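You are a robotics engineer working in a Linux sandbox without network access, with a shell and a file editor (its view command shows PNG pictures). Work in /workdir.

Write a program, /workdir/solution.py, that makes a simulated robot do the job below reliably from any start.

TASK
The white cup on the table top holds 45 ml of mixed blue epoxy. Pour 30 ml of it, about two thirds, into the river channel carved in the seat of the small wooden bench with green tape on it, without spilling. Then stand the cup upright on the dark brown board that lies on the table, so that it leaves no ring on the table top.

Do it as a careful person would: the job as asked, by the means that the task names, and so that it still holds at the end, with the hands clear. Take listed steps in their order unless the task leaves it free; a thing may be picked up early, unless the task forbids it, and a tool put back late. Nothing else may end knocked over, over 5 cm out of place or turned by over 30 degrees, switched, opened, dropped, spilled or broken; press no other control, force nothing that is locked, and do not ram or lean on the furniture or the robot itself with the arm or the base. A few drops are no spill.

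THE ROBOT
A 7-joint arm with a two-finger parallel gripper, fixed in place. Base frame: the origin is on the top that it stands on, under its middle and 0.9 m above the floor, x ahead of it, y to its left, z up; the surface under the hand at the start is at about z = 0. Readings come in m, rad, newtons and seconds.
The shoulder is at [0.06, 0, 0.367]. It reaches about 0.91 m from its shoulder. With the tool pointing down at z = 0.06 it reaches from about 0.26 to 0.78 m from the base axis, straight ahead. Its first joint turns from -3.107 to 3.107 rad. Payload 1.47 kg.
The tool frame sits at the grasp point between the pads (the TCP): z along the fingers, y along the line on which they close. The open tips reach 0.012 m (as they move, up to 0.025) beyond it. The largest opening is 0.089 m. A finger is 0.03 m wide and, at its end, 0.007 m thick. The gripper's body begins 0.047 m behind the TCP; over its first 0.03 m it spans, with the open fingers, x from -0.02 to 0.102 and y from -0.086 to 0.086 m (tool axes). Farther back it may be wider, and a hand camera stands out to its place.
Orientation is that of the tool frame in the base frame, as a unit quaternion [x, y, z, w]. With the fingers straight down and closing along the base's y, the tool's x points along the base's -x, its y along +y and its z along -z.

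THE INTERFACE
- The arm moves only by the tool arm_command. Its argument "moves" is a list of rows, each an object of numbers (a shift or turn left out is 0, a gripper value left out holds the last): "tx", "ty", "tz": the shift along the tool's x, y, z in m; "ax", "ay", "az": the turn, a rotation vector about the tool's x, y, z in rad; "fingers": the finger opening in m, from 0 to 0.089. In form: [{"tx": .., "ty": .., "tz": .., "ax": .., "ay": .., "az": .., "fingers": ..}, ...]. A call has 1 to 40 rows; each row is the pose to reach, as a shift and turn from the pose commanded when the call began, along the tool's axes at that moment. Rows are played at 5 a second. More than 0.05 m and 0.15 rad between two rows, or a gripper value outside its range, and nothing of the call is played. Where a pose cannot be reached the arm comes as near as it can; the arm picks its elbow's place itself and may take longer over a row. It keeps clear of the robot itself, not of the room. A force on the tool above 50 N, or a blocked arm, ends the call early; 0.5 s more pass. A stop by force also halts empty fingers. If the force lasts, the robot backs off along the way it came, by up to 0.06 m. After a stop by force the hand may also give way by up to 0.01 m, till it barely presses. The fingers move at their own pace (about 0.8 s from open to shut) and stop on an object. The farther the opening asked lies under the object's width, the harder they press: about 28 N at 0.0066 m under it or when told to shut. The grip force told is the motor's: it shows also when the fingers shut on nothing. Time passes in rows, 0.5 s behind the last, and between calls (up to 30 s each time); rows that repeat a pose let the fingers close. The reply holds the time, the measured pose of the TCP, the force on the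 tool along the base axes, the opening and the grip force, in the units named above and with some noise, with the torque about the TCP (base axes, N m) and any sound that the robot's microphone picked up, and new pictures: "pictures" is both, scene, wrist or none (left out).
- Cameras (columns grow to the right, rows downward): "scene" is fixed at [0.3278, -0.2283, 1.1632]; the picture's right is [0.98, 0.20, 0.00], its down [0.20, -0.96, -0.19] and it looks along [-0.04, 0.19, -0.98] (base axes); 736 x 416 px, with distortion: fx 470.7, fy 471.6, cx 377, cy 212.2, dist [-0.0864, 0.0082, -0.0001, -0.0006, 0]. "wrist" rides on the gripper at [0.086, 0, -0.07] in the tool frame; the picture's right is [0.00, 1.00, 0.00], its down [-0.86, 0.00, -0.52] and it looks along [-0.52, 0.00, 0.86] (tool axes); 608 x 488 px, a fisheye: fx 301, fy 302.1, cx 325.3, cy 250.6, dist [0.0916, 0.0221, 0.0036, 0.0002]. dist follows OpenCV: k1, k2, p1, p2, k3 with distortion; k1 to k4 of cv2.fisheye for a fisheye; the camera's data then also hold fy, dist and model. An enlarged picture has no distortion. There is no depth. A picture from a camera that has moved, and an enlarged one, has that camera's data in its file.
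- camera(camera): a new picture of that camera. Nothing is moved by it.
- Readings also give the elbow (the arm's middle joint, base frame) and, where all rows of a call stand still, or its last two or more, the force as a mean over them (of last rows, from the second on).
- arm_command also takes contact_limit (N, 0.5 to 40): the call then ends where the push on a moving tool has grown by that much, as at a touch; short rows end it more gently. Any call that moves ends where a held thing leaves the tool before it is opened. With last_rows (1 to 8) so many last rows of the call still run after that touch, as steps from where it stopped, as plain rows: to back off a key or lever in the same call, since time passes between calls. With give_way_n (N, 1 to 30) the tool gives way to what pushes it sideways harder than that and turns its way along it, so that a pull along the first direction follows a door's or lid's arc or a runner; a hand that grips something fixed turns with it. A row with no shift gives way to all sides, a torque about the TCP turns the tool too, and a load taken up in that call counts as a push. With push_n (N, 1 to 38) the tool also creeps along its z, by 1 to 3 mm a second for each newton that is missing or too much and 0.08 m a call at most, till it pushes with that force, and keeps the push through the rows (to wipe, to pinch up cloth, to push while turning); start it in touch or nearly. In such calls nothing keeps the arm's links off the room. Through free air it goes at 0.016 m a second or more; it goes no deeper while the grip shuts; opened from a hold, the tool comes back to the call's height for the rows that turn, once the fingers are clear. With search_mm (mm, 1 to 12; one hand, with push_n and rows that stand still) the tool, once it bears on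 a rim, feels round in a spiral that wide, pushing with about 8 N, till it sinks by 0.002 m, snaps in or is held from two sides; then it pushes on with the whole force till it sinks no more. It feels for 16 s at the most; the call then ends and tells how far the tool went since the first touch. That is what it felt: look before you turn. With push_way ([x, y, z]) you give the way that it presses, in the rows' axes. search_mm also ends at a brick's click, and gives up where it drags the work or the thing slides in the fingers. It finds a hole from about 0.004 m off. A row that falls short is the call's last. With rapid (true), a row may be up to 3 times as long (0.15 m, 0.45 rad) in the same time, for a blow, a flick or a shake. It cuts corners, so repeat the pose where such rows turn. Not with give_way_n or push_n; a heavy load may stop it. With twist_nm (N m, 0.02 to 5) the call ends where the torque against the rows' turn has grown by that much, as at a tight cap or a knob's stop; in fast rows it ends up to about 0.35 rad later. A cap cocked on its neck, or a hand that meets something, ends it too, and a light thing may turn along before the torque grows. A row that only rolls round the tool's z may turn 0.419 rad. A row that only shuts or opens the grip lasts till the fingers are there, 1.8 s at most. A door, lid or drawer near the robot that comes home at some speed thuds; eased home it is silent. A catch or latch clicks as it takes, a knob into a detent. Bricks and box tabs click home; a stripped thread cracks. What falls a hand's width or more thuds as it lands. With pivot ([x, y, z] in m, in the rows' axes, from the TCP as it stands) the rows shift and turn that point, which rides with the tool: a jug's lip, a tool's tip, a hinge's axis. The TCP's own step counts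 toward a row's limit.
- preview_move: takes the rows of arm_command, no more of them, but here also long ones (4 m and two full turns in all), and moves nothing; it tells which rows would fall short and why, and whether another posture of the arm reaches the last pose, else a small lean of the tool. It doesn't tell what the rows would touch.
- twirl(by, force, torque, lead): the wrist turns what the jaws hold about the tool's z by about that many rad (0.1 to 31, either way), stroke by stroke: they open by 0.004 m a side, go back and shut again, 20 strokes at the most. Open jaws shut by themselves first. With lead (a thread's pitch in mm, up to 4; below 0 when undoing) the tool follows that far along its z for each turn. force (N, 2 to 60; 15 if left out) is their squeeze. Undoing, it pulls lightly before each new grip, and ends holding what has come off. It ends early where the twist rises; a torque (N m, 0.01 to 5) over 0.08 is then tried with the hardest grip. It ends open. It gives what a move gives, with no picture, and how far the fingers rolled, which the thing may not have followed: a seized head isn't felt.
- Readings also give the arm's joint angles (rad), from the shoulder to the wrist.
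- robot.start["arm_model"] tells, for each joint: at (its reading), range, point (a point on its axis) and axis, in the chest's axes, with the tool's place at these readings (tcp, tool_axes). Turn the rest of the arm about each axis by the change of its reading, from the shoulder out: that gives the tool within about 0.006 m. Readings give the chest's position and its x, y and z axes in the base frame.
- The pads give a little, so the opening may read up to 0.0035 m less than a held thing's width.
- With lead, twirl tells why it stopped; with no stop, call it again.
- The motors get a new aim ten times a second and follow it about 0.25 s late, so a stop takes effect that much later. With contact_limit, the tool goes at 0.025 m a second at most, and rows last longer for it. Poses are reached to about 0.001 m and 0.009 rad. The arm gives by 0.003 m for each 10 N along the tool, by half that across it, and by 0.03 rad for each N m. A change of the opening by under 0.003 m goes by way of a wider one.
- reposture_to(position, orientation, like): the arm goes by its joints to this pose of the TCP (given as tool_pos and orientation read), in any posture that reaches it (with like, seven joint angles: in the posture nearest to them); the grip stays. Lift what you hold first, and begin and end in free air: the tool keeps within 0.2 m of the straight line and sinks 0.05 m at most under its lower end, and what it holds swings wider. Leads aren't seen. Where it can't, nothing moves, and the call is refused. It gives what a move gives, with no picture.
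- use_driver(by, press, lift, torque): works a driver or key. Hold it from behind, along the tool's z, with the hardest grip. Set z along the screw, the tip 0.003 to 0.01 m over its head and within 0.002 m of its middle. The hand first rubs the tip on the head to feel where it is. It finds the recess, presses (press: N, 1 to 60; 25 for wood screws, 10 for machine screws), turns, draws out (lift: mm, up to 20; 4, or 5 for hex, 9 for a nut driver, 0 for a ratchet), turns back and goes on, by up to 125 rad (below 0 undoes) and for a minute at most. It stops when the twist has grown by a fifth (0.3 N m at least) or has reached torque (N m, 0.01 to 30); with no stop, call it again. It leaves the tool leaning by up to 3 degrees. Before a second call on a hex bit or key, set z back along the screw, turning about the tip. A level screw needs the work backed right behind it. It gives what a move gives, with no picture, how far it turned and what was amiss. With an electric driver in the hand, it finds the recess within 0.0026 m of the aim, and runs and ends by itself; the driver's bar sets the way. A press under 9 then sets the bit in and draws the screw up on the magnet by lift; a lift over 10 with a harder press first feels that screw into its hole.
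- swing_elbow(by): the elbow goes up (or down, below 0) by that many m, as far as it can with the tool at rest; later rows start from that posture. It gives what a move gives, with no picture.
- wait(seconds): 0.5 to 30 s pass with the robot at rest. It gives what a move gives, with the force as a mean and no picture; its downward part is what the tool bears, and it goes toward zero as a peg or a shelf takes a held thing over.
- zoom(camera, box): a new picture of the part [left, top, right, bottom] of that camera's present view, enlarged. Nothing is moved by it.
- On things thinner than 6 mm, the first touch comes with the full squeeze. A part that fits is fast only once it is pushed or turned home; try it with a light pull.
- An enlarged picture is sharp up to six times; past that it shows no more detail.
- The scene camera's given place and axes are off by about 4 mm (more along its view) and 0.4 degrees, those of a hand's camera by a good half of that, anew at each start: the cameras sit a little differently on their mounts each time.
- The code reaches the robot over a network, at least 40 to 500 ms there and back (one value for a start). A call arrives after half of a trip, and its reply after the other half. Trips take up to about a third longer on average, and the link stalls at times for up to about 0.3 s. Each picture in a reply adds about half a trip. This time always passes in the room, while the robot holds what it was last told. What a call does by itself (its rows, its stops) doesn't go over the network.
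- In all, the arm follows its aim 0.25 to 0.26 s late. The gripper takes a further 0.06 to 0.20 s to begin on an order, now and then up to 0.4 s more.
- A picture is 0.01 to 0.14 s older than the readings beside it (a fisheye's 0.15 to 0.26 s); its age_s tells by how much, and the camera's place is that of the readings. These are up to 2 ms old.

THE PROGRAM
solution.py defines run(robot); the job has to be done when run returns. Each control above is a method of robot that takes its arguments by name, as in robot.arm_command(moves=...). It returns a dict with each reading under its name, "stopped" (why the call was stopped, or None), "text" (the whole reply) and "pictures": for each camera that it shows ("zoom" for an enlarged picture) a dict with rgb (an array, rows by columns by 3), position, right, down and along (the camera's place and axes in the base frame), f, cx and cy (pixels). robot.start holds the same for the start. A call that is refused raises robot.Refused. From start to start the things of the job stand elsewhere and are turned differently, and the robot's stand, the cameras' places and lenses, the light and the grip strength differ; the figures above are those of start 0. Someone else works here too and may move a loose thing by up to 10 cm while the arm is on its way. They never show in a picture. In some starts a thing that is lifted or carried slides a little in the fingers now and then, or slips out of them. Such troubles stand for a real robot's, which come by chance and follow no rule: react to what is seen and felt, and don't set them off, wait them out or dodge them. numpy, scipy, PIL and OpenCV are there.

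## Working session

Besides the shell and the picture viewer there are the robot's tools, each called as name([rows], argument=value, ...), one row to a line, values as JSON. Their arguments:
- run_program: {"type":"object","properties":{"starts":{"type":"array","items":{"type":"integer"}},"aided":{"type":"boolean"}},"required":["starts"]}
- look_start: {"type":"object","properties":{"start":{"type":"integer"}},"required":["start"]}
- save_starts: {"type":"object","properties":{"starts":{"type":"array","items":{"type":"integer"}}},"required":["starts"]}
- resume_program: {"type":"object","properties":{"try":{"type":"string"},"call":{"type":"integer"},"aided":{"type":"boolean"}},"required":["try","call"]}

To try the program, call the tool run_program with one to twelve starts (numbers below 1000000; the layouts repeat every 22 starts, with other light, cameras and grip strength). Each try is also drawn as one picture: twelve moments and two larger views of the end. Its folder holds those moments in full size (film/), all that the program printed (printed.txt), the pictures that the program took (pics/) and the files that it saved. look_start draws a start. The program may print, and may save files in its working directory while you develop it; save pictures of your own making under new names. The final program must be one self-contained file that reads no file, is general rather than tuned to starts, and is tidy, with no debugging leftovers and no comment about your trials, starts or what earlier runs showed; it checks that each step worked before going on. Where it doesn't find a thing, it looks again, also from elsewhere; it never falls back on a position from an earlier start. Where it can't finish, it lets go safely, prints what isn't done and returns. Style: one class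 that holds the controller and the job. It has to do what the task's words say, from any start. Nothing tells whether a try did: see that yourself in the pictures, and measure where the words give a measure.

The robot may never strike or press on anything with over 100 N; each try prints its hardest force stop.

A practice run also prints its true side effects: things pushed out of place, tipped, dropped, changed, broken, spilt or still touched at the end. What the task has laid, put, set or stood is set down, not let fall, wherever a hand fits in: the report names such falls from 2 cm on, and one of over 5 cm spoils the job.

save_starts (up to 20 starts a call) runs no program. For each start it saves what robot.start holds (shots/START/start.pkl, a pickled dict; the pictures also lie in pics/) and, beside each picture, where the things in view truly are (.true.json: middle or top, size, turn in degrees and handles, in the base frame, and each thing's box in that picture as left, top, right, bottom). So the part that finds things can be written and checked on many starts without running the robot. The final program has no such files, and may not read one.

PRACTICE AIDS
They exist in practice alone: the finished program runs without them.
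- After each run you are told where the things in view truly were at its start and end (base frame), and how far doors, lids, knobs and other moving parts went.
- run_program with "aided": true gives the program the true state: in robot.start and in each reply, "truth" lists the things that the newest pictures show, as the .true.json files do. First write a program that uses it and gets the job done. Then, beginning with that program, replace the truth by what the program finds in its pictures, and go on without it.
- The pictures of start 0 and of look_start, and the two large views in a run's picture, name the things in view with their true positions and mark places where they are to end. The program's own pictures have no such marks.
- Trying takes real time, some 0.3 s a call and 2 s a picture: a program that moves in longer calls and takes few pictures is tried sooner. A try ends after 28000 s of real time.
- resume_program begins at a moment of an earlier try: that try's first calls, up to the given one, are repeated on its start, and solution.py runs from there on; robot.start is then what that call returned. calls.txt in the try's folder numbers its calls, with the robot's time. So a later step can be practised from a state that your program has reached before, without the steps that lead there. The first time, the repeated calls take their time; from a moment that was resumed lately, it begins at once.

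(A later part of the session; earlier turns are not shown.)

View /workdir/out/c.png

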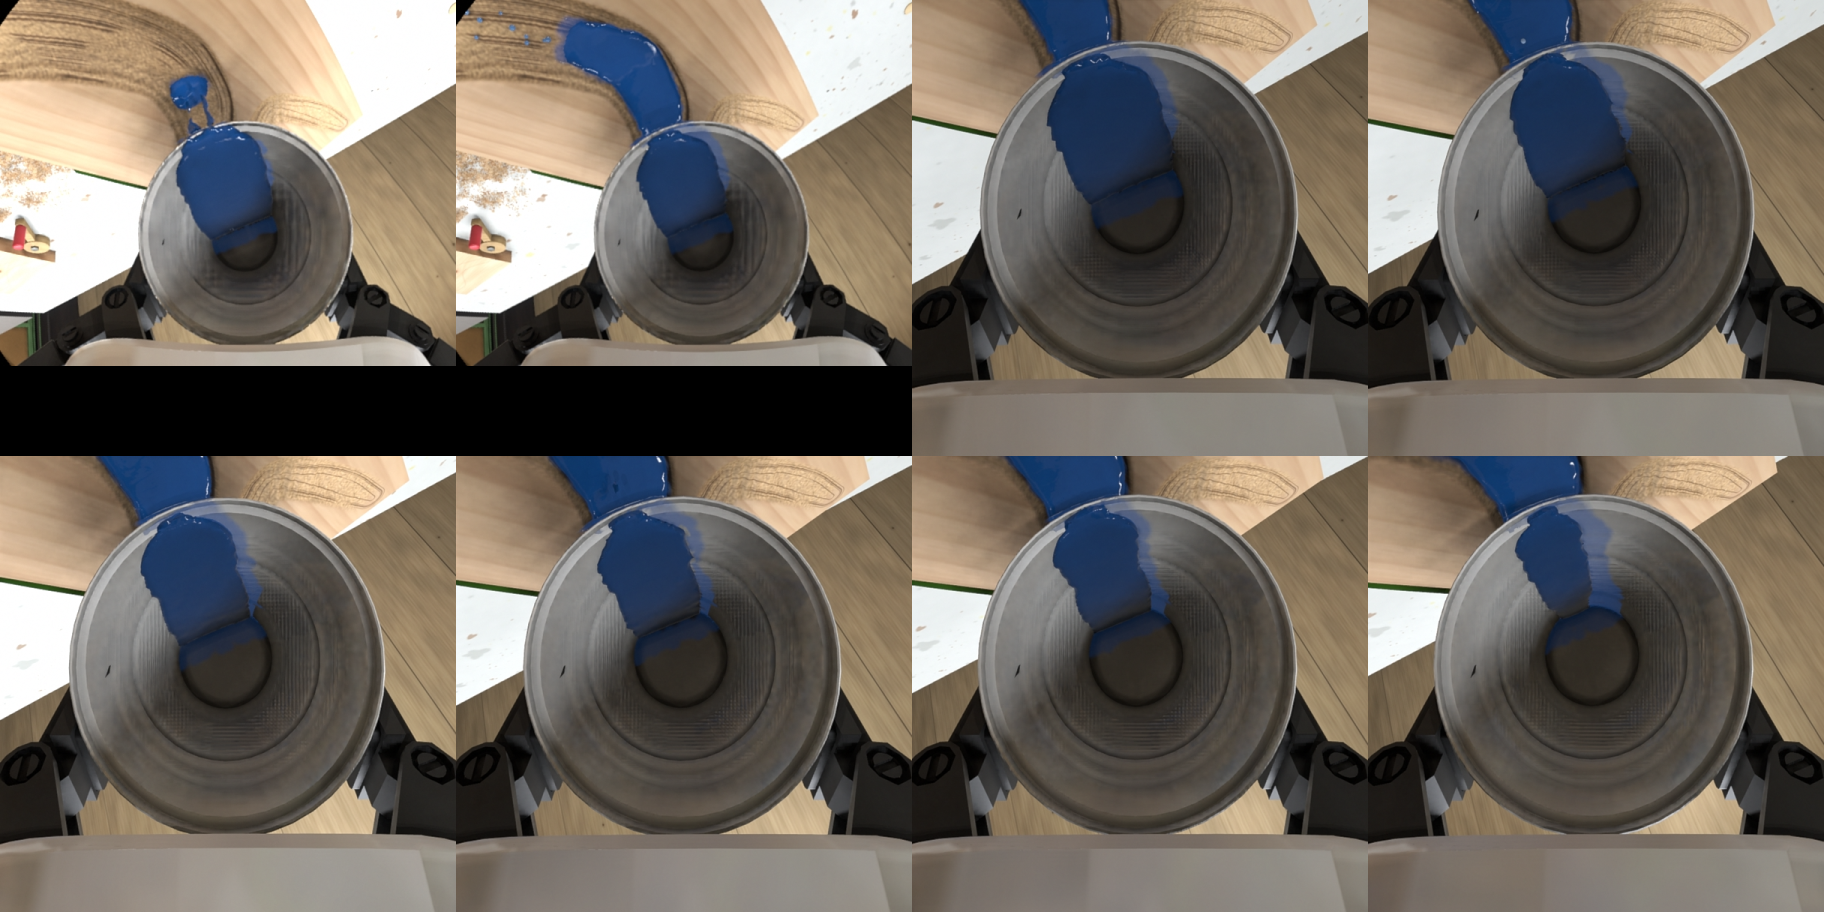

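```bash
cd /workdir && ls . src dev runs && wc -l src/* && cat build.sh && cat src/a_head* src/b_geom*
```

```text
.:
build.sh
dev
out
pics
runs
shots
solution.py
src
start0

dev:
base.py
cam.py
exp_pour1.py
h1.py
kin.py
lib.py
mont.py
t1.py
t10.py
t11.py
t12.py
t13.py
t14.py
t15.py
t16.py
t2.py
t3.py
t4.py
t5.py
t6.py
t7.py
t8.py
t9.py
tile.py
tp.py
x1.py
x2.py
x3.py
x4.py
x5.py
x6.py

runs:
003_start0
004_start9
005_start11
006_start5
007_start5
008_start5
009_start5
010_start9
011_start3
012_start3
013_start3
014_start1
014_start3
014_start5
014_start9
015_start0
015_start18
015_start5
016_start0
016_start1
016_start10
016_start11
016_start12
016_start2
016_start3
016_start4
016_start6
016_start7
016_start8
016_start9
017_start0
017_start12
017_start2
017_start6

src:
a_head.py
b_geom.py
c_fine.py
c_vision.py
d_class.py
e_plan.py
f_job.py
   73 src/a_head.py
  250 src/b_geom.py
  185 src/c_fine.py
  215 src/c_vision.py
  206 src/d_class.py
  165 src/e_plan.py
  234 src/f_job.py
 1328 total
#!/bin/bash
# build.sh [dev file ...]
cd /workdir; cat src/a_head.py src/b_geom.py src/c_vision.py src/c_fine.py src/d_class.py src/e_plan.py src/f_job.py "$@" > solution.py; python3 -B -c "import solution"
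"""Pour 30 ml of epoxy into the bench's river channel, then stand the cup on the dark board."""

import cv2
import numpy as np
from scipy import fft, ndimage
from scipy.optimize import least_squares
from scipy.spatial.transform import Rotation, Slerp

# Lengths are in m, angles in rad and volumes in ml. A place on the table is (x, y, yaw).
UP = np.array([0.0, 0.0, 1.0])
DEG = np.pi / 180

# The cup. Its frame has the origin under the middle of its foot and z along its axis.
CUP_HEIGHT, RIM_RADIUS, FOOT_RADIUS, TAPER = 0.094, 0.0436, 0.028, 0.16
FULL_ML, POUR_ML = 45.0, 30.0
# Height and radius of the epoxy's surface in the full cup, and how they change with each ml.
POOL_FULL, POOL_PER_ML = np.array([0.02, 0.02955]), np.array([0.000385, 0.000058])
# Edges (+) and plain bands (-) on the rim: tenths of a mm inside its outer edge, and a weight.
RIM_EDGES = ((0, 0.5), (24, 0.5), (38, -0.4), (48, 0.4), (62, -0.4))

# The bench and the board. Their frames have the origin in the middle and x along the length.
SEAT_HALF, SEAT_HEIGHT = np.array([0.148, 0.072]), 0.2
CHANNEL = np.array([(-0.126, -0.071), (-0.104, -0.041), (-0.076, -0.019), (-0.041, -0.003),
                    (-0.002, 0.007), (0.029, -0.004), (0.054, -0.028), (0.074, -0.051),
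                    (0.089, -0.071)])
CHANNEL_HALF, CHANNEL_DEPTH = 0.018, 0.0095
BOARD_HALF, BOARD_HEIGHT = np.array([0.177, 0.0365]), 0.019

# The grip: the pads' upper edges meet the cup's wall well below the rim, which would crack.
GRIP_HEIGHT = 0.071
GRIP_IN_TOOL = np.array([0.015, 0.0, 0.007])
OPEN, SHUT = 0.089, 0.072
STANDOFF = 0.075
CARRY_HEIGHT = 0.255
CLEAR_HEIGHT = 0.355

# The pour: the tilt at which so many ml stay in the cup after a dwell of so many seconds.
LEFT_ML, TILTS = (6, 11, 15, 20, 26, 33, 45), np.array([83, 80, 78, 76, 74, 72, 68]) * DEG
DWELL = 8
AIM_TILT, LAST_TILT = 45 * DEG, 83 * DEG
TOLERANCE_ML = 1.0

# The robot as rows of balls: (joint, from, to, radius), from the shoulder with all joints at zero.
LINKS = (
    (0, (0, 0, -0.22), (0, 0, 0), 0.06),
    (1, (0, 0.085, 0), (0, 0.085, 0.12), 0.05),
    (2, (0, 0, 0.13), (0.0525, 0, 0.293), 0.055),
    (2, (0.0525, -0.07, 0.293), (0.0525, -0.07, 0.293), 0.055),
    (3, (-0.025, -0.07, 0.37), (-0.025, -0.07, 0.37), 0.05),
    (3, (-0.025, 0, 0.37), (-0.025, 0, 0.48), 0.05),
    (4, (-0.025, -0.04, 0.53), (-0.025, -0.065, 0.58), 0.036),
    (5, (-0.025, -0.055, 0.6355), (-0.025, 0.012, 0.6355), 0.048),
    (5, (-0.063, 0, 0.63), (-0.063, 0, 0.63), 0.05),
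    (5, (-0.101, 0, 0.625), (-0.101, 0, 0.72), 0.049),
)
# The hand as balls in the tool frame: (x, y, z, radius).
HAND = np.array([(0, 0, -0.08, 0.04), (0, 0, -0.12, 0.044), (0.086, 0, -0.075, 0.027),
                 (0.06, 0, -0.11, 0.025)]
                + [(0, side * y, z, r) for side in (-1, 1) for y, z, r in
                   ((0.046, 0.002, 0.017), (0.054, -0.025, 0.02), (0.066, -0.052, 0.022),
                    (0.05, -0.08, 0.022))])
CUP_BALLS = np.array([(0, 0, 0.034, 0.034), (0, 0, 0.066, 0.04)]
                     + [(r * np.cos(a), r * np.sin(a), z, 0.002)
                        for r, z in ((FOOT_RADIUS, 0.002), (RIM_RADIUS, CUP_HEIGHT))
                        for a in np.arange(8) * np.pi / 4])
MOUTH = (0, 0, CUP_HEIGHT, 0.037)
# The robot's own stand: a plate (middle, half sizes, top) and a mast with a box on top.
PLATE = ((-0.012, 0.04, 0.0), (0.14, 0.172), 0.1)
MAST = (-0.107, 0.169)
STRAIGHT_ELBOW, WRIST_LENGTH, WRIST_REACH = 0.4, 0.247, 0.72

# The space over the table in which other things may lie, as a grid of cells.
ROOM_CORNER, ROOM_CELL, ROOM_SHAPE = np.array([-0.4, -1.0, 0.005]), 0.0125, (124, 161, 20)


# ---------------------------------------------------------------- geometry

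def wrap(angle):
    return (angle + np.pi) % (2 * np.pi) - np.pi


def heading(angle):
    """Level unit vectors at these angles from x."""
    angle = np.asarray(angle, float)
    return np.stack([np.cos(angle), np.sin(angle), np.zeros_like(angle)], -1)


def turn(vectors):
    """Rotation matrices of an array of rotation vectors."""
    vectors = np.asarray(vectors, float)
    return Rotation.from_rotvec(vectors.reshape(-1, 3)).as_matrix().reshape(*vectors.shape, 3)


def about_z(angle):
    return turn(np.asarray(angle, float)[..., None] * UP)


def rotate(matrices, vectors):
    return (matrices @ np.asarray(vectors)[..., None])[..., 0]


def on_thing(place, local, height):
    """Base frame points of points (x, y) in the frame of a thing at this place."""
    c, s = np.cos(place[2]), np.sin(place[2])
    x, y = np.asarray(local)[..., 0], np.asarray(local)[..., 1]
    return np.stack([place[0] + c * x - s * y, place[1] + s * x + c * y, height + 0 * x], -1)


def in_thing(place, points):
    """The x and y of base frame points in the frame of a thing at this place."""
    c, s = np.cos(place[2]), np.sin(place[2])
    dx, dy = points[..., 0] - place[0], points[..., 1] - place[1]
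    return c * dx + s * dy, c * dy - s * dx


def box_distance(points, place, half, top):
    """Signed distance from a box that stands on the table."""
    x, y = in_thing(place, points)
    out = np.stack([abs(x) - half[0], abs(y) - half[1], points[..., 2] - top])
    return np.sqrt((np.maximum(out, 0) ** 2).sum(0)) + np.minimum(out.max(0), 0)


def post_distance(points, middle, radius, bottom, top):
    """Signed distance from an upright cylinder."""
    side = np.hypot(points[..., 0] - middle[0], points[..., 1] - middle[1]) - radius
    end = np.maximum(points[..., 2] - top, bottom - points[..., 2])
    return np.hypot(np.maximum(side, 0), np.maximum(end, 0)) + np.minimum(np.maximum(side, end), 0)


def steps(reach, step):
    return np.arange(-round(reach / step), round(reach / step) + 1) * step


def grid(half, step):
    """Points (x, y) that cover a rectangle about the origin, as rows by columns by 2."""
    return np.stack(np.meshgrid(steps(half[0], step), steps(half[1], step)), -1)


def ring(radius, height, count=48):
    return radius * heading(np.arange(count) * 2 * np.pi / count) + height * UP


def outline(half):
    """Points (x, y) round a rectangle about the origin, and the outward normal at each."""
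    points, normals = [], []
    for normal in np.array([(1, 0), (0, 1), (-1, 0), (0, -1)]):
        along = abs(normal[::-1])
        points.append(normal * half + steps(half @ along - 0.006, 0.006)[:, None] * along)
        normals.append(normal + 0 * points[-1])
    return np.vstack(points), np.vstack(normals)


def pool_of(volume):
    """Height and radius of the epoxy's surface in the upright cup."""
    return POOL_FULL + POOL_PER_ML * (volume - FULL_ML)


def along_channel(share):
    """Point and direction of the channel's middle line, at a share of its length."""
    run = np.r_[0, np.cumsum(np.linalg.norm(np.diff(CHANNEL, axis=0), axis=1))]

    def point(s):
        return np.stack([np.interp(s, run / run[-1], column) for column in CHANNEL.T], -1)

    way = point(share + 0.04) - point(share - 0.04)
    return point(share), np.arctan2(way[..., 1], way[..., 0])


def channel_distance(local):
    """Distance of points of the seat from the channel's middle line."""
    offsets, runs = local[..., None, :] - CHANNEL[:-1], np.diff(CHANNEL, axis=0)
    share = np.clip((offsets * runs).sum(-1) / (runs ** 2).sum(-1), 0, 1)
    return np.linalg.norm(offsets - share[..., None] * runs, axis=-1).min(-1)


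def shortfall(value, enough):
    """0 where a margin is enough, rising to 1 where it is nil."""
    return np.maximum(1 - value / enough, 0) ** 2


# ---------------------------------------------------------------- the arm's kinematics

def link_frames(arm, joints):
    """For rows of joint angles: each link's rotation and shift, and the joints' axes and points."""
    rotation = np.broadcast_to(np.eye(3), (len(joints), 3, 3))
    shift = np.zeros((len(joints), 3))
    frames, axes, points = [], [], []
    for axis, point, angle in zip(arm["axes"], arm["points"], joints.T):
        axes.append(rotation @ axis)
        points.append(rotation @ point + shift)
        cross = np.cross(np.eye(3), axis)
        angle = angle[:, None, None]
        rotation = rotation @ (np.eye(3) + np.sin(angle) * cross
                               + (1 - np.cos(angle)) * (cross @ cross))
        shift = points[-1] - rotation @ point
        frames.append((rotation, shift))
    return frames, np.stack(axes, 1), np.stack(points, 1)


def read_arm(start):
    """The arm's axes, tool and balls with all joints at zero, in the base frame."""
    model = start["arm_model"]
    axes = np.array(model["axis"])
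    chest = np.array(start["chest position"])
    arm = {"axes": axes / np.linalg.norm(axes, axis=1, keepdims=True),
           "points": np.array(model["point"]) + chest}
    frames, axes, points = link_frames(arm, -np.array([model["at"]]))
    rotation, shift = frames[-1][0][0], frames[-1][1][0]
    tool = Rotation.from_matrix(np.array(model["tool_axes"]).T).as_matrix()
    balls = np.array([(joint, *(points[0, 0] + middle), radius) for joint, a, b, radius in LINKS
                      for middle in np.linspace(a, b, 1 + int(np.ceil(
                          np.linalg.norm(np.subtract(a, b)) / 0.055)))])
    return {"axes": axes[0], "points": points[0], "limits": np.array(model["range"]),
            "tcp": rotation @ (model["tcp"] + chest) + shift, "tool": rotation @ tool,
            "owner": balls[:, 0].astype(int), "balls": balls[:, 1:]}


def tool_pose(arm, joints):
    rotation, shift = link_frames(arm, joints)[0][-1]
    return rotation @ arm["tcp"] + shift, rotation @ arm["tool"]


def step_toward(arm, joints, position, orientation, damping=1e-5):
    """The least joint motion toward tool poses, as the arm makes it, and the error before it."""
    frames, axes, points = link_frames(arm, joints)
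    rotation, shift = frames[-1]
    tcp = rotation @ arm["tcp"] + shift
    off = orientation @ (rotation @ arm["tool"]).transpose(0, 2, 1)
    twist = np.stack([off[:, 2, 1] - off[:, 1, 2], off[:, 0, 2] - off[:, 2, 0],
                      off[:, 1, 0] - off[:, 0, 1]], 1) / 2
    angle = np.arctan2(np.linalg.norm(twist, axis=1), (np.trace(off, axis1=1, axis2=2) - 1) / 2)
    twist *= (angle / np.maximum(np.sin(angle), 1e-9))[:, None]
    error = np.concatenate([position - tcp, twist], 1)
    effect = np.concatenate([np.cross(axes, tcp[:, None] - points), axes], 2)
    normal = effect.transpose(0, 2, 1) @ effect + damping * np.eye(6)
    motion = (effect @ np.linalg.solve(normal, error[..., None]))[..., 0]
    return np.clip(motion, -0.4, 0.4), np.linalg.norm(error[:, :3], axis=1) + 0.15 * angle


def body_balls(arm, joints, hand):
    """Middles of the links' balls, then of the hand's, for rows of joint angles; and the radii."""
    frames = link_frames(arm, joints)[0]
    in_zero = np.vstack([arm["balls"][:, :3], arm["tcp"] + hand[:, :3] @ arm["tool"].T])
    owner = np.r_[arm["owner"], np.full(len(hand), 6)]
    middles = [in_zero[owner == joint] @ rotation.transpose(0, 2, 1) + shift[:, None]
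               for joint, (rotation, shift) in enumerate(frames)]
    return np.concatenate(middles, 1), np.r_[arm["balls"][:, 3], hand[:, 3]]


# ---------------------------------------------------------------- poses of the cup and the tool
# A hold is the tool's (position, orientation) in the cup's frame. A path is (positions,
# orientations), with one row for each candidate and one column for each step.

def hold_at(pitch):
    """The hold with the fingers pointing this far below level and the camera above the cup."""
    c, s = np.cos(pitch), np.sin(pitch)
    orientation = np.array([[s, 0, c], [0, -1, 0], [c, 0, -s]])
    return GRIP_HEIGHT * UP - orientation @ GRIP_IN_TOOL, orientation


def tool_for(hold, foot, attitude):
    return foot + attitude @ hold[0], attitude @ hold[1]


def hand_with_cup(hold, balls=CUP_BALLS):
    return np.vstack([HAND, np.column_stack([(balls[:, :3] - hold[0]) @ hold[1], balls[:, 3]])])


def join(*paths):
    return tuple(np.concatenate(parts, 1) for parts in zip(*paths))


def backward(path):
    return path[0][:, ::-1], path[1][:, ::-1]


def lift_path(hold, foot, facing, heights):
    """The upright cup, at each of these heights over its foot's place."""
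    feet = foot[:, None] * (1, 1, 0) + np.asarray(heights)[:, None] * UP
    return tool_for(hold, feet, about_z(facing[:, None] + 0 * feet[..., 0]))


def leave_path(hold, foot, facing):
    """The open hand, from round the standing cup, back along its fingers and then up."""
    position, orientation = tool_for(hold, foot, about_z(facing))
    back = position[:, None] - orientation[:, None, :, 2] * np.linspace(0, STANDOFF, 3)[:, None]
    rise = np.linspace(0, 1, 6)[1:, None] * (CLEAR_HEIGHT - back[:, -1:, 2:]) * UP
    positions = np.concatenate([back, back[:, -1:] + rise], 1)
    return positions, np.repeat(orientation[:, None], positions.shape[1], 1)


def carry_path(hold, shoulder, foot, facing, to_foot, to_facing, steps=14):
    """The upright cup, on an arc round the robot from one place to each of some others."""
    share = np.linspace(0, 1, steps + 1)[1:]

    def polar(point):
        x, y = point[..., 0] - shoulder[0], point[..., 1] - shoulder[1]
        return np.hypot(x, y), np.arctan2(y, x)

    def blend(a, b):
        return a + (b - a)[:, None] * share

    (radius, bearing), (to_radius, to_bearing) = polar(foot), polar(to_foot)
    bearings = blend(bearing, to_bearing)
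    across = wrap(facing - bearing)
    facings = bearings + blend(across, across + wrap(to_facing - to_bearing - across))
    feet = (shoulder * (1, 1, 0) + blend(radius, to_radius)[..., None] * heading(bearings)
            + blend(foot[2], to_foot[:, 2])[..., None] * UP)
    return tool_for(hold, feet, about_z(facings))


def tilt_path(hold, target, way, facing, tilts):
    """The cup tipped toward `way` by each tilt, its lip over the target and as low as is safe."""
    tilts = np.asarray(tilts, float)
    attitude = (turn(heading(way + np.pi / 2)[:, None] * tilts[:, None])
                @ about_z(facing)[:, None])
    lip = RIM_RADIUS * heading(way - facing) + CUP_HEIGHT * UP
    balls = np.vstack([np.column_stack([hold[0] + HAND[:, :3] @ hold[1].T, HAND[:, 3]]), CUP_BALLS])
    lowest = (attitude[..., 2, :] @ balls[:, :3].T - balls[:, 3]).min(-1)
    gap = np.interp(tilts, (0, 50 * DEG), (CARRY_HEIGHT - SEAT_HEIGHT, 0.018))
    foot = target[:, None] - rotate(attitude, lip[:, None])
    foot[..., 2] = SEAT_HEIGHT + gap - lowest
    return tool_for(hold, foot, attitude)
```

```bash
cd /workdir && cat src/c_vision* 
```

```text
# ---------------------------------------------------------------- pictures
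# A view is a camera's picture with "log" (its colours' logarithms) and "clear" (1 where the
# robot and what it holds do not block the sight).

def camera_axes(view):
    return np.array([view["right"], view["down"], view["along"]], float)


def focal(view):
    return np.array([view["f"], view.get("fy", view["f"])], float)


def project(view, points):
    """Pixels of base frame points."""
    seen = (points - view["position"]) @ camera_axes(view).T
    if view.get("model") == "fisheye":
        side = np.hypot(seen[..., 0], seen[..., 1]) + 1e-12
        angle = np.arctan2(side, seen[..., 2])
        bent = angle * np.polyval(np.r_[view["dist"][::-1], 1], angle ** 2)
        flat = seen[..., :2] * (bent / side)[..., None]
    else:
        flat = seen[..., :2] / np.maximum(seen[..., 2:], 1e-3)
        if view.get("dist") is not None:
            k1, k2, _, _, k3 = view["dist"]
            square = np.minimum((flat ** 2).sum(-1, keepdims=True), 2.0)
            flat = flat * np.polyval([k3, k2, k1, 1], square)
    return flat * focal(view) + (view["cx"], view["cy"])


def rays(view, pixels):
    """Unit directions, in the base frame, of pixels."""
    flat = ((pixels - (view["cx"], view["cy"])) / focal(view)).reshape(-1, 1, 2)
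    if view.get("model") == "fisheye":
        flat = cv2.fisheye.undistortPoints(flat, np.eye(3), np.array(view["dist"], float))
    elif view.get("dist") is not None:
        flat = cv2.undistortPoints(flat, np.eye(3), np.array(view["dist"], float))
    flat = flat.reshape(pixels.shape)
    ways = np.concatenate([flat, np.ones_like(flat[..., :1])], -1) @ camera_axes(view)
    return ways / np.linalg.norm(ways, axis=-1, keepdims=True)


def blocked(eye, ways, middles, radii):
    """Which lines of sight from the eye pass through one of the balls."""
    offsets = middles - eye
    distance = np.linalg.norm(offsets, axis=-1)
    outside = distance > radii + 0.012
    cone = np.sqrt(1 - (radii[outside] / distance[outside]) ** 2)
    return (ways @ (offsets[outside] / distance[outside, None]).T > cone).any(-1)


def make_view(picture, middles, radii):
    view = dict(picture, position=np.array(picture["position"], float))
    height, width = picture["rgb"].shape[:2]
    pixels = np.stack(np.meshgrid(np.linspace(1.5, width - 2.5, width // 4),
                                  np.linspace(1.5, height - 2.5, height // 4)), -1)
    clear = ~blocked(view["position"], rays(view, pixels), middles, radii + 0.004)
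    view["clear"] = cv2.resize(clear.astype(np.float32), (width, height))
    view["clear"][picture["rgb"].max(-1) < 3] = 0
    view["log"] = np.log(picture["rgb"].astype(np.float32) + 8)
    return view


def sample(view, image, points):
    """An image of this view, read where the points (rows by columns by 3) show; 0 outside it."""
    pixels = project(view, points).astype(np.float32)
    return cv2.remap(image, pixels[..., 0], pixels[..., 1], cv2.INTER_LINEAR)


def visible(view, points):
    return sample(view, view["clear"], points) > 0.99


def blur(image, sigma):
    return cv2.GaussianBlur(image, (0, 0), sigma)


def ramp(value, low, high):
    return np.clip((value - low) / (high - low), 0, 1)


def box_round(view, points):
    """The part of the picture that shows these points, or None where they lie outside it."""
    pixels = project(view, points).reshape(-1, 2)
    size = np.array(view["rgb"].shape[1::-1])
    low, high = np.maximum(pixels.min(0), 0), np.minimum(pixels.max(0), size - 1)
    return [int(v) for v in (*low, *high)] if (high - low).min() > 20 else None


def colours(view):
    """Lightness, warmth (red over blue) and yellowness, against the white of the table top."""
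    log = blur(view["log"], 0.7)
    light, spread = log.mean(-1), np.ptp(log, axis=-1)
    plain = (view["clear"] > 0.99) & (spread < 0.22) & (log.max(-1) < np.log(258))
    plain |= not plain.any()
    white = np.median(log[plain & (light >= np.percentile(light[plain], 90) - 0.3)], 0)
    red, green, blue = np.moveaxis(log - white.astype(np.float32), -1, 0)
    return (red + green + blue) / 3, red - blue, green - blue


# ---------------------------------------------------------------- finding things on the table

def search_table(view, height, images, shapes, judge, yaws):
    """The best place for a flat shape at this height, and its score.

    `shapes` gives masks for points in the thing's frame. `judge` scores the images' means
    under them, and gets the share of the first mask that is in sight.
    """
    plane = on_thing((0.5, 0, 0), grid((0.75, 0.95), 0.007), height)
    patch = grid((0.2, 0.2), 0.007)
    size = [fft.next_fast_len(n + len(patch), True) for n in plane.shape[:2]]
    middle = tuple(slice(len(patch) // 2, len(patch) // 2 + n) for n in plane.shape[:2])
    seen = visible(view, plane).astype(np.float32)
    layers = fft.rfft2([sample(view, blur(image.astype(np.float32), 1), plane) * seen
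                        for image in images] + [seen], size)
    best = (-np.inf, None)
    for yaw in yaws:
        masks = np.array(shapes(on_thing((0, 0, -yaw), -patch, 0)[..., :2]), np.float32)
        masks = fft.rfft2(masks / masks.sum((1, 2), keepdims=True), size)

        def spread(layer, mask):
            return fft.irfft2(layers[layer] * masks[mask], size)[middle]

        shares = [spread(-1, mask) for mask in range(len(masks))]
        score = judge(lambda layer, mask: spread(layer, mask) / np.maximum(shares[mask], 0.05),
                      shares[0])
        cell = np.unravel_index(score.argmax(), score.shape)
        best = max(best, (float(score[cell]), np.r_[plane[cell][:2], yaw]), key=lambda b: b[0])
    return best


def beyond(local, half):
    return (abs(local) - half).max(-1)


def spot_bench(view):
    """The rough place of the bench: a pale wooden seat with the darker channel in it."""
    light, warm, yellow = colours(view)
    wood = ramp(warm, 0.15, 0.26) * ramp(light, -0.95, -0.7) * ramp(yellow, 0.03, 0.1)

    def shapes(local):
        out, off = beyond(local, SEAT_HALF), channel_distance(local)
        inside = out < -0.004
        return (inside, (out > 0.004) & (out < 0.02), inside & (off < CHANNEL_HALF),
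                inside & (off > CHANNEL_HALF + 0.003) & (off < CHANNEL_HALF + 0.02))

    def judge(mean, share):
        channel = np.clip(mean(1, 3) - mean(1, 2), -0.2, 0.2)
        return (mean(0, 0) - 0.5 * mean(0, 1) + 2 * channel) * ramp(share, 0.2, 0.6)

    score, place = search_table(view, SEAT_HEIGHT, (wood, np.clip(light, -0.9, 0.3)), shapes, judge,
                                np.arange(0, 360, 5) * DEG)
    return place if score > 1.1 else None


def spot_board(view):
    """The rough place of the board: a dark brown strip on the white table."""
    light, warm, yellow = colours(view)
    brown = ramp(warm, 0.15, 0.28) * ramp(-light, 0.4, 0.6) * ramp(yellow, -0.04, 0.03)
    table = ramp(light, -0.6, -0.35) * (1 - ramp(warm, 0.15, 0.3))

    def shapes(local):
        out = beyond(local, BOARD_HALF)
        return out < -0.003, (out > 0.006) & (out < 0.025)

    def judge(mean, share):
        return (mean(0, 0) - mean(0, 1)) * ramp(mean(1, 1), 0.1, 0.4) * ramp(share, 0.2, 0.6)

    score, place = search_table(view, BOARD_HEIGHT, (brown, table), shapes, judge,
                                np.arange(0, 180, 3) * DEG)
    return place if score > 0.7 else None


def spot_cup(view, volume, base):
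    """The rough place of the cup's foot at this height: blue epoxy with white wall all round."""
    light, warm, _ = colours(view)
    level, radius = pool_of(volume)
    blue = (ramp(-warm, 0.25, 0.6) * view["clear"]).astype(np.float32)
    white = (ramp(light, -1.1, -0.7) * (1 - ramp(abs(warm), 0.15, 0.3))).astype(np.float32)
    _, _, stats, middles = cv2.connectedComponentsWithStats((blue > 0.5).astype(np.uint8))
    pool = np.vstack([ring(r * radius, level, 16) for r in (0.3, 0.6, 0.85)])
    wall = np.vstack([ring(radius + 0.008, level), ring(0.037, 0.08), ring(0.042, 0.09)])
    shifts = on_thing((0, 0, 0), grid((0.03, 0.03), 0.002), 0).reshape(-1, 1, 3)
    best = (0.45, None)
    for way in rays(view, middles)[1:][stats[1:, cv2.CC_STAT_AREA] > 25]:
        middle = view["position"] + way * (base + level - view["position"][2]) / min(way[2], -1e-3)
        if np.hypot(*middle[:2]) > 1.1 or middle[0] < -0.2:
            continue
        feet = middle - level * UP + shifts
        to_eye = view["position"] - middle
        at_rim = pool + to_eye * (CUP_HEIGHT - level) / to_eye[2]
        open_pool = pool[np.hypot(at_rim[:, 0], at_rim[:, 1]) < RIM_RADIUS]
        if len(open_pool) < 12:
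            continue
        on_pool = wall + to_eye * (level - wall[:, 2:]) / to_eye[2]
        open_wall = wall[np.hypot(on_pool[:, 0], on_pool[:, 1]) > radius + 0.004]
        whiteness = sample(view, white, feet + open_wall).mean(1)
        score = np.sqrt(sample(view, blue, feet + open_pool).mean(1)) * ramp(whiteness, 0.6, 1)
        best = max(best, (score.max(), feet[score.argmax(), 0]), key=lambda b: b[0])
    return best[1]


def clutter_heights(view, board):
    """For each pixel, how tall the thing may be that shows there: wood lies low, tools do not."""
    light, warm, yellow = colours(view)
    wooden = (warm > 0.15) & (yellow > 0.3 * warm) & (light > -1)
    tall = ~wooden & ((light < -1) | (np.ptp([warm, yellow, 0 * warm], axis=0) > 0.3))
    heights = np.float32(0.055 * wooden + 0.11 * tall)
    if board is not None:
        edge = on_thing(board, outline(BOARD_HALF + 0.008)[0], BOARD_HEIGHT / 2)
        cv2.fillPoly(heights, [project(view, edge)[np.argsort(np.arctan2(*in_thing(board, edge)))]
                               .clip(-1e4, 1e4).astype(np.int32)], 0)
    speck = max(round(0.009 * view["f"] / view["position"][2]), 1)
    return ndimage.grey_dilation(ndimage.grey_opening(heights, speck), 2 * speck)
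```

```bash
cd /workdir && cat src/c_fine*
```

```text
# ---------------------------------------------------------------- fitting outlines

def best_mix(response, step, patterns, amounts):
    """The mix of patterns of offsets that collects most response across an outline.

    `response` has a row for each point of the outline and a column for each offset. Also gives
    each point's column for that mix. What the outline leaves open stays near zero.
    """
    mixes = np.stack(np.meshgrid(*amounts), -1).reshape(-1, len(amounts))
    middle, scores = response.shape[1] // 2, -100 * np.linalg.norm(mixes, axis=1)
    for row, pattern in zip(response, patterns / step):
        scores += row.take(np.rint(mixes @ pattern).astype(int) + middle, mode="clip")
    mix = mixes[scores.argmax()]
    return mix, np.clip(np.rint(patterns @ mix / step).astype(int) + middle, 0, 2 * middle)


def fit_outline(view, place, points, normals, heights, respond):
    """Move a guessed place until an outline lies on its edges in the picture.

    Gives the place, and for each point of the outline whether it is in sight and on an edge.
    """
    step, lever = 0.0005, 0.15
    local = points[:, None] + normals[:, None] * steps(0.05, step)[:, None]
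    rows = np.arange(len(points))
    for reach, cell in ((0.024, 0.002), (0.004, 0.0005)):
        across = on_thing(place, local, heights[:, None])
        seen = ndimage.minimum_filter1d(visible(view, across), 13)
        response = respond(sample(view, blur(view["log"], 0.6), across)) * seen
        turning = (points[:, 0] * normals[:, 1] - points[:, 1] * normals[:, 0]) / lever
        mix, columns = best_mix(ndimage.gaussian_filter1d(response, 0.7 * cell / step), step,
                                np.column_stack([normals, turning]),
                                (steps(reach, cell), steps(reach, cell), steps(0.7 * reach, cell)))
        place = np.r_[on_thing(place, mix[:2], 0)[:2], place[2] + mix[2] / lever]
    return place, seen[rows, columns], ndimage.maximum_filter1d(response, 7)[rows, columns] > 0.45


def sides(profiles, width):
    """The mean of so many samples on the inner side of each offset, and on its outer side."""
    means = ndimage.uniform_filter1d(profiles, width, 1)
    return np.roll(means, width // 2 + 1, 1), np.roll(means, -(width // 2 + 1), 1)


def fit_bench(view, place, least):
    """The bench's place from the edges of its seat and channel; None unless so many points fit."""
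    points, normals = outline(SEAT_HALF)
    count = len(points)
    line, run = along_channel(np.linspace(0.08, 0.92, 35))
    for side in (-1, 1):
        outward = heading(run + side * np.pi / 2)[:, :2]
        points, normals = np.vstack([points, line + CHANNEL_HALF * outward]), np.vstack([normals, outward])

    def respond(log):
        inner, outer = sides(log[:count], 5)
        change = np.linalg.norm(inner - outer, axis=-1)
        seat = change / (change + 0.12) * ramp(inner[..., 0] - inner[..., 2], 0.12, 0.22)
        inner, outer = sides(log[count:], 13)
        paler = (outer - inner).mean(-1).clip(0)
        return np.vstack([seat, paler / (paler + 0.1) * ramp(outer[..., 0] - outer[..., 2], 0.12, 0.22)])

    place, seen, found = fit_outline(view, place, points, normals, np.full(len(points), SEAT_HEIGHT), respond)
    seat, channel = (found[part].sum() / max(seen[part].sum(), least / 2)
                     for part in (slice(count), slice(count, None)))
    return place if seat > 0.5 and channel > 0.7 and found.sum() >= least else None


def fit_board(view, place, least):
    """The board's place from its outline on the table or floor; None unless so many points fit."""
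    points, normals = outline(BOARD_HALF)
    to_eye = rotate(about_z(-place[2]), view["position"] - on_thing(place, points, 0))
    heights = np.where((to_eye[:, :2] * normals).sum(1) > 0, 0.001, BOARD_HEIGHT)

    def respond(log):
        inner, outer = sides(log, 5)
        paler = (outer - inner)[..., 2].clip(0)
        inner, outer = sides(log[..., 0] - log[..., 2], 13)
        browner = (inner - outer).clip(0)
        return np.maximum(paler / (paler + 0.25), browner / (browner + 0.22)) * ramp(browner, 0.04, 0.14)

    place, seen, found = fit_outline(view, place, points, normals, heights, respond)
    return place if found.sum() >= max(0.65 * seen.sum(), least) else None


def trace_ring(view, middle, attitude, radius, slack, respond):
    """Lines of sight to a nearly round edge near a guessed circle, its radius within the slack."""
    angles = np.arange(120) * 3 * DEG
    ways = heading(angles) @ attitude.T
    patterns = np.stack([np.cos(angles), np.sin(angles), 1 + 0 * angles, np.cos(2 * angles)], 1)
    step, offsets = 0.0001, steps(0.018, 0.0001)
    for shift, cell, widen in ((0.012, 0.0008, 3), (0.0012, 0.0003, 1)):
        across = middle + ways[:, None] * (radius + offsets)[:, None]
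        response = respond(across)
        mix, columns = best_mix(ndimage.gaussian_filter1d(response, widen), step, patterns, (
            steps(shift, cell), steps(shift, cell), steps(slack, cell), steps(slack / 2, cell)))
        middle = middle + attitude[:, :2] @ mix[:2]
    near = np.where(abs(np.arange(len(offsets)) - columns[:, None]) <= 7, response, 0)
    rows = np.flatnonzero(near.max(1) > 0.4)
    sights = across[rows, near[rows].argmax(1)] - view["position"]
    return sights / np.linalg.norm(sights, axis=1, keepdims=True)


def trace_pool(view, middle, attitude, radius, slack):
    """Lines of sight to the edge of the epoxy, where blue gives way to the paler wall."""
    log = blur(view["log"], 0.7)

    def respond(across):
        red, _, blue = np.moveaxis(sample(view, log, across), -1, 0)
        rise = ndimage.gaussian_filter1d(ndimage.grey_opening(red, (1, 15)), 1.2, order=1).clip(0)
        blueness = ndimage.maximum_filter1d(blue - red, 13)
        return (rise / (rise + 0.05) * ramp(np.roll(blueness, 8, 1), 0.4, 0.6)
                * (1 - ramp(np.roll(blueness, -11, 1), 0.5, 0.7)))

    return trace_ring(view, middle, attitude, radius, slack, respond)


def trace_rim(view, middle, attitude):
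    """Lines of sight to the rim's outer edge, known by the edges of the lip just inside it."""
    log = blur(view["log"], 0.8)

    def respond(across):
        slope = abs(ndimage.gaussian_filter1d(sample(view, log, across), 1.5, 1, order=1)).mean(-1)
        edges = slope / (slope + 0.01)
        return sum(weight * np.roll(edges, shift, 1) for shift, weight in RIM_EDGES)

    return trace_ring(view, middle, attitude, RIM_RADIUS, 0.005, respond)


def on_plane(eye, sights, point, normal):
    """Where lines of sight meet a plane, from that point of it."""
    return eye - point + sights * ((point - eye) @ normal / (sights @ normal))[:, None]


def fit_circle(points, radius):
    """The middle of a circle through points (x, y), and how many of them lie on it."""
    def misfit(middle):
        return np.linalg.norm(points - middle, axis=1) - radius

    middle = least_squares(misfit, np.zeros(2), loss="soft_l1", f_scale=0.0005, x_scale=0.001).x
    return middle, (abs(misfit(middle)) < 0.002).sum()


def fit_cup(eye, rim, pool, foot, attitude, volume):
    """The cup's pose and content from sights of its rim and its epoxy; and the share that fits.

    The fingers press the cup slightly oval, which is fitted too.
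    """
    def pose(x):
        turned = attitude @ turn([x[3], x[4], 0])
        return foot + x[:3] + (attitude - turned)[:, 2] * CUP_HEIGHT, turned

    def misfit(x):
        base, turned = pose(x)
        level, radius = pool_of(x[5])
        oval = (1, 1 - x[6])
        lip = on_plane(eye, rim, base + CUP_HEIGHT * turned[:, 2], turned[:, 2]) @ turned
        edge = on_plane(eye, pool, base + level * turned[:, 2], UP) @ turned
        return np.r_[np.linalg.norm(lip[:, :2] / oval, axis=1) - RIM_RADIUS,
                     np.linalg.norm(edge[:, :2] / oval, axis=1) - radius - TAPER * edge[:, 2]]

    x = np.r_[np.zeros(5), volume, 0.04]
    for loss in ("soft_l1", "cauchy"):
        x = least_squares(misfit, x, loss=loss, f_scale=0.00015, x_scale="jac", gtol=None).x
    close = abs(misfit(x)) < 0.0004
    return *pose(x), x[5], min(close[:len(rim)].sum(), close[len(rim):].sum()) / 120


def finger_offset(view, position, orientation):
    """How far to the side the picture puts the middle between the two fingers."""
    side, along = np.meshgrid(steps(0.075, 0.00025), np.linspace(-0.02, 0.015, 30))
    points = position + np.stack([0.008 + 0 * side, side, along], -1) @ orientation.T
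    dark = 1 - ramp(sample(view, blur(view["log"], 1), points).max(-1), np.log(50), np.log(100))
    edges = ndimage.gaussian_filter1d(dark, 2, order=1)
    shifts = np.arange(-64, 65)
    match = [-(edges * np.roll(edges[:, ::-1], shift, 1)).sum() for shift in shifts]
    return shifts[np.argmax(match)] * 0.00025 / 2


def pool_middle(view, expected, volume):
    """The bluest disc of the epoxy's size near where it is expected, in the held cup."""
    blue = ramp(view["log"][..., 2] - view["log"][..., 0], 0.4, 0.7).astype(np.float32)
    disc = np.vstack([ring(share * pool_of(volume)[1], 0, 16) for share in (0.4, 0.7, 0.95)])
    middles = expected + on_thing((0, 0, 0), grid((0.03, 0.03), 0.002), 0).reshape(-1, 1, 3)
    scores = sample(view, blue, middles + disc).mean(1)
    return middles[scores > scores.max() - 0.05].mean((0, 1))
```

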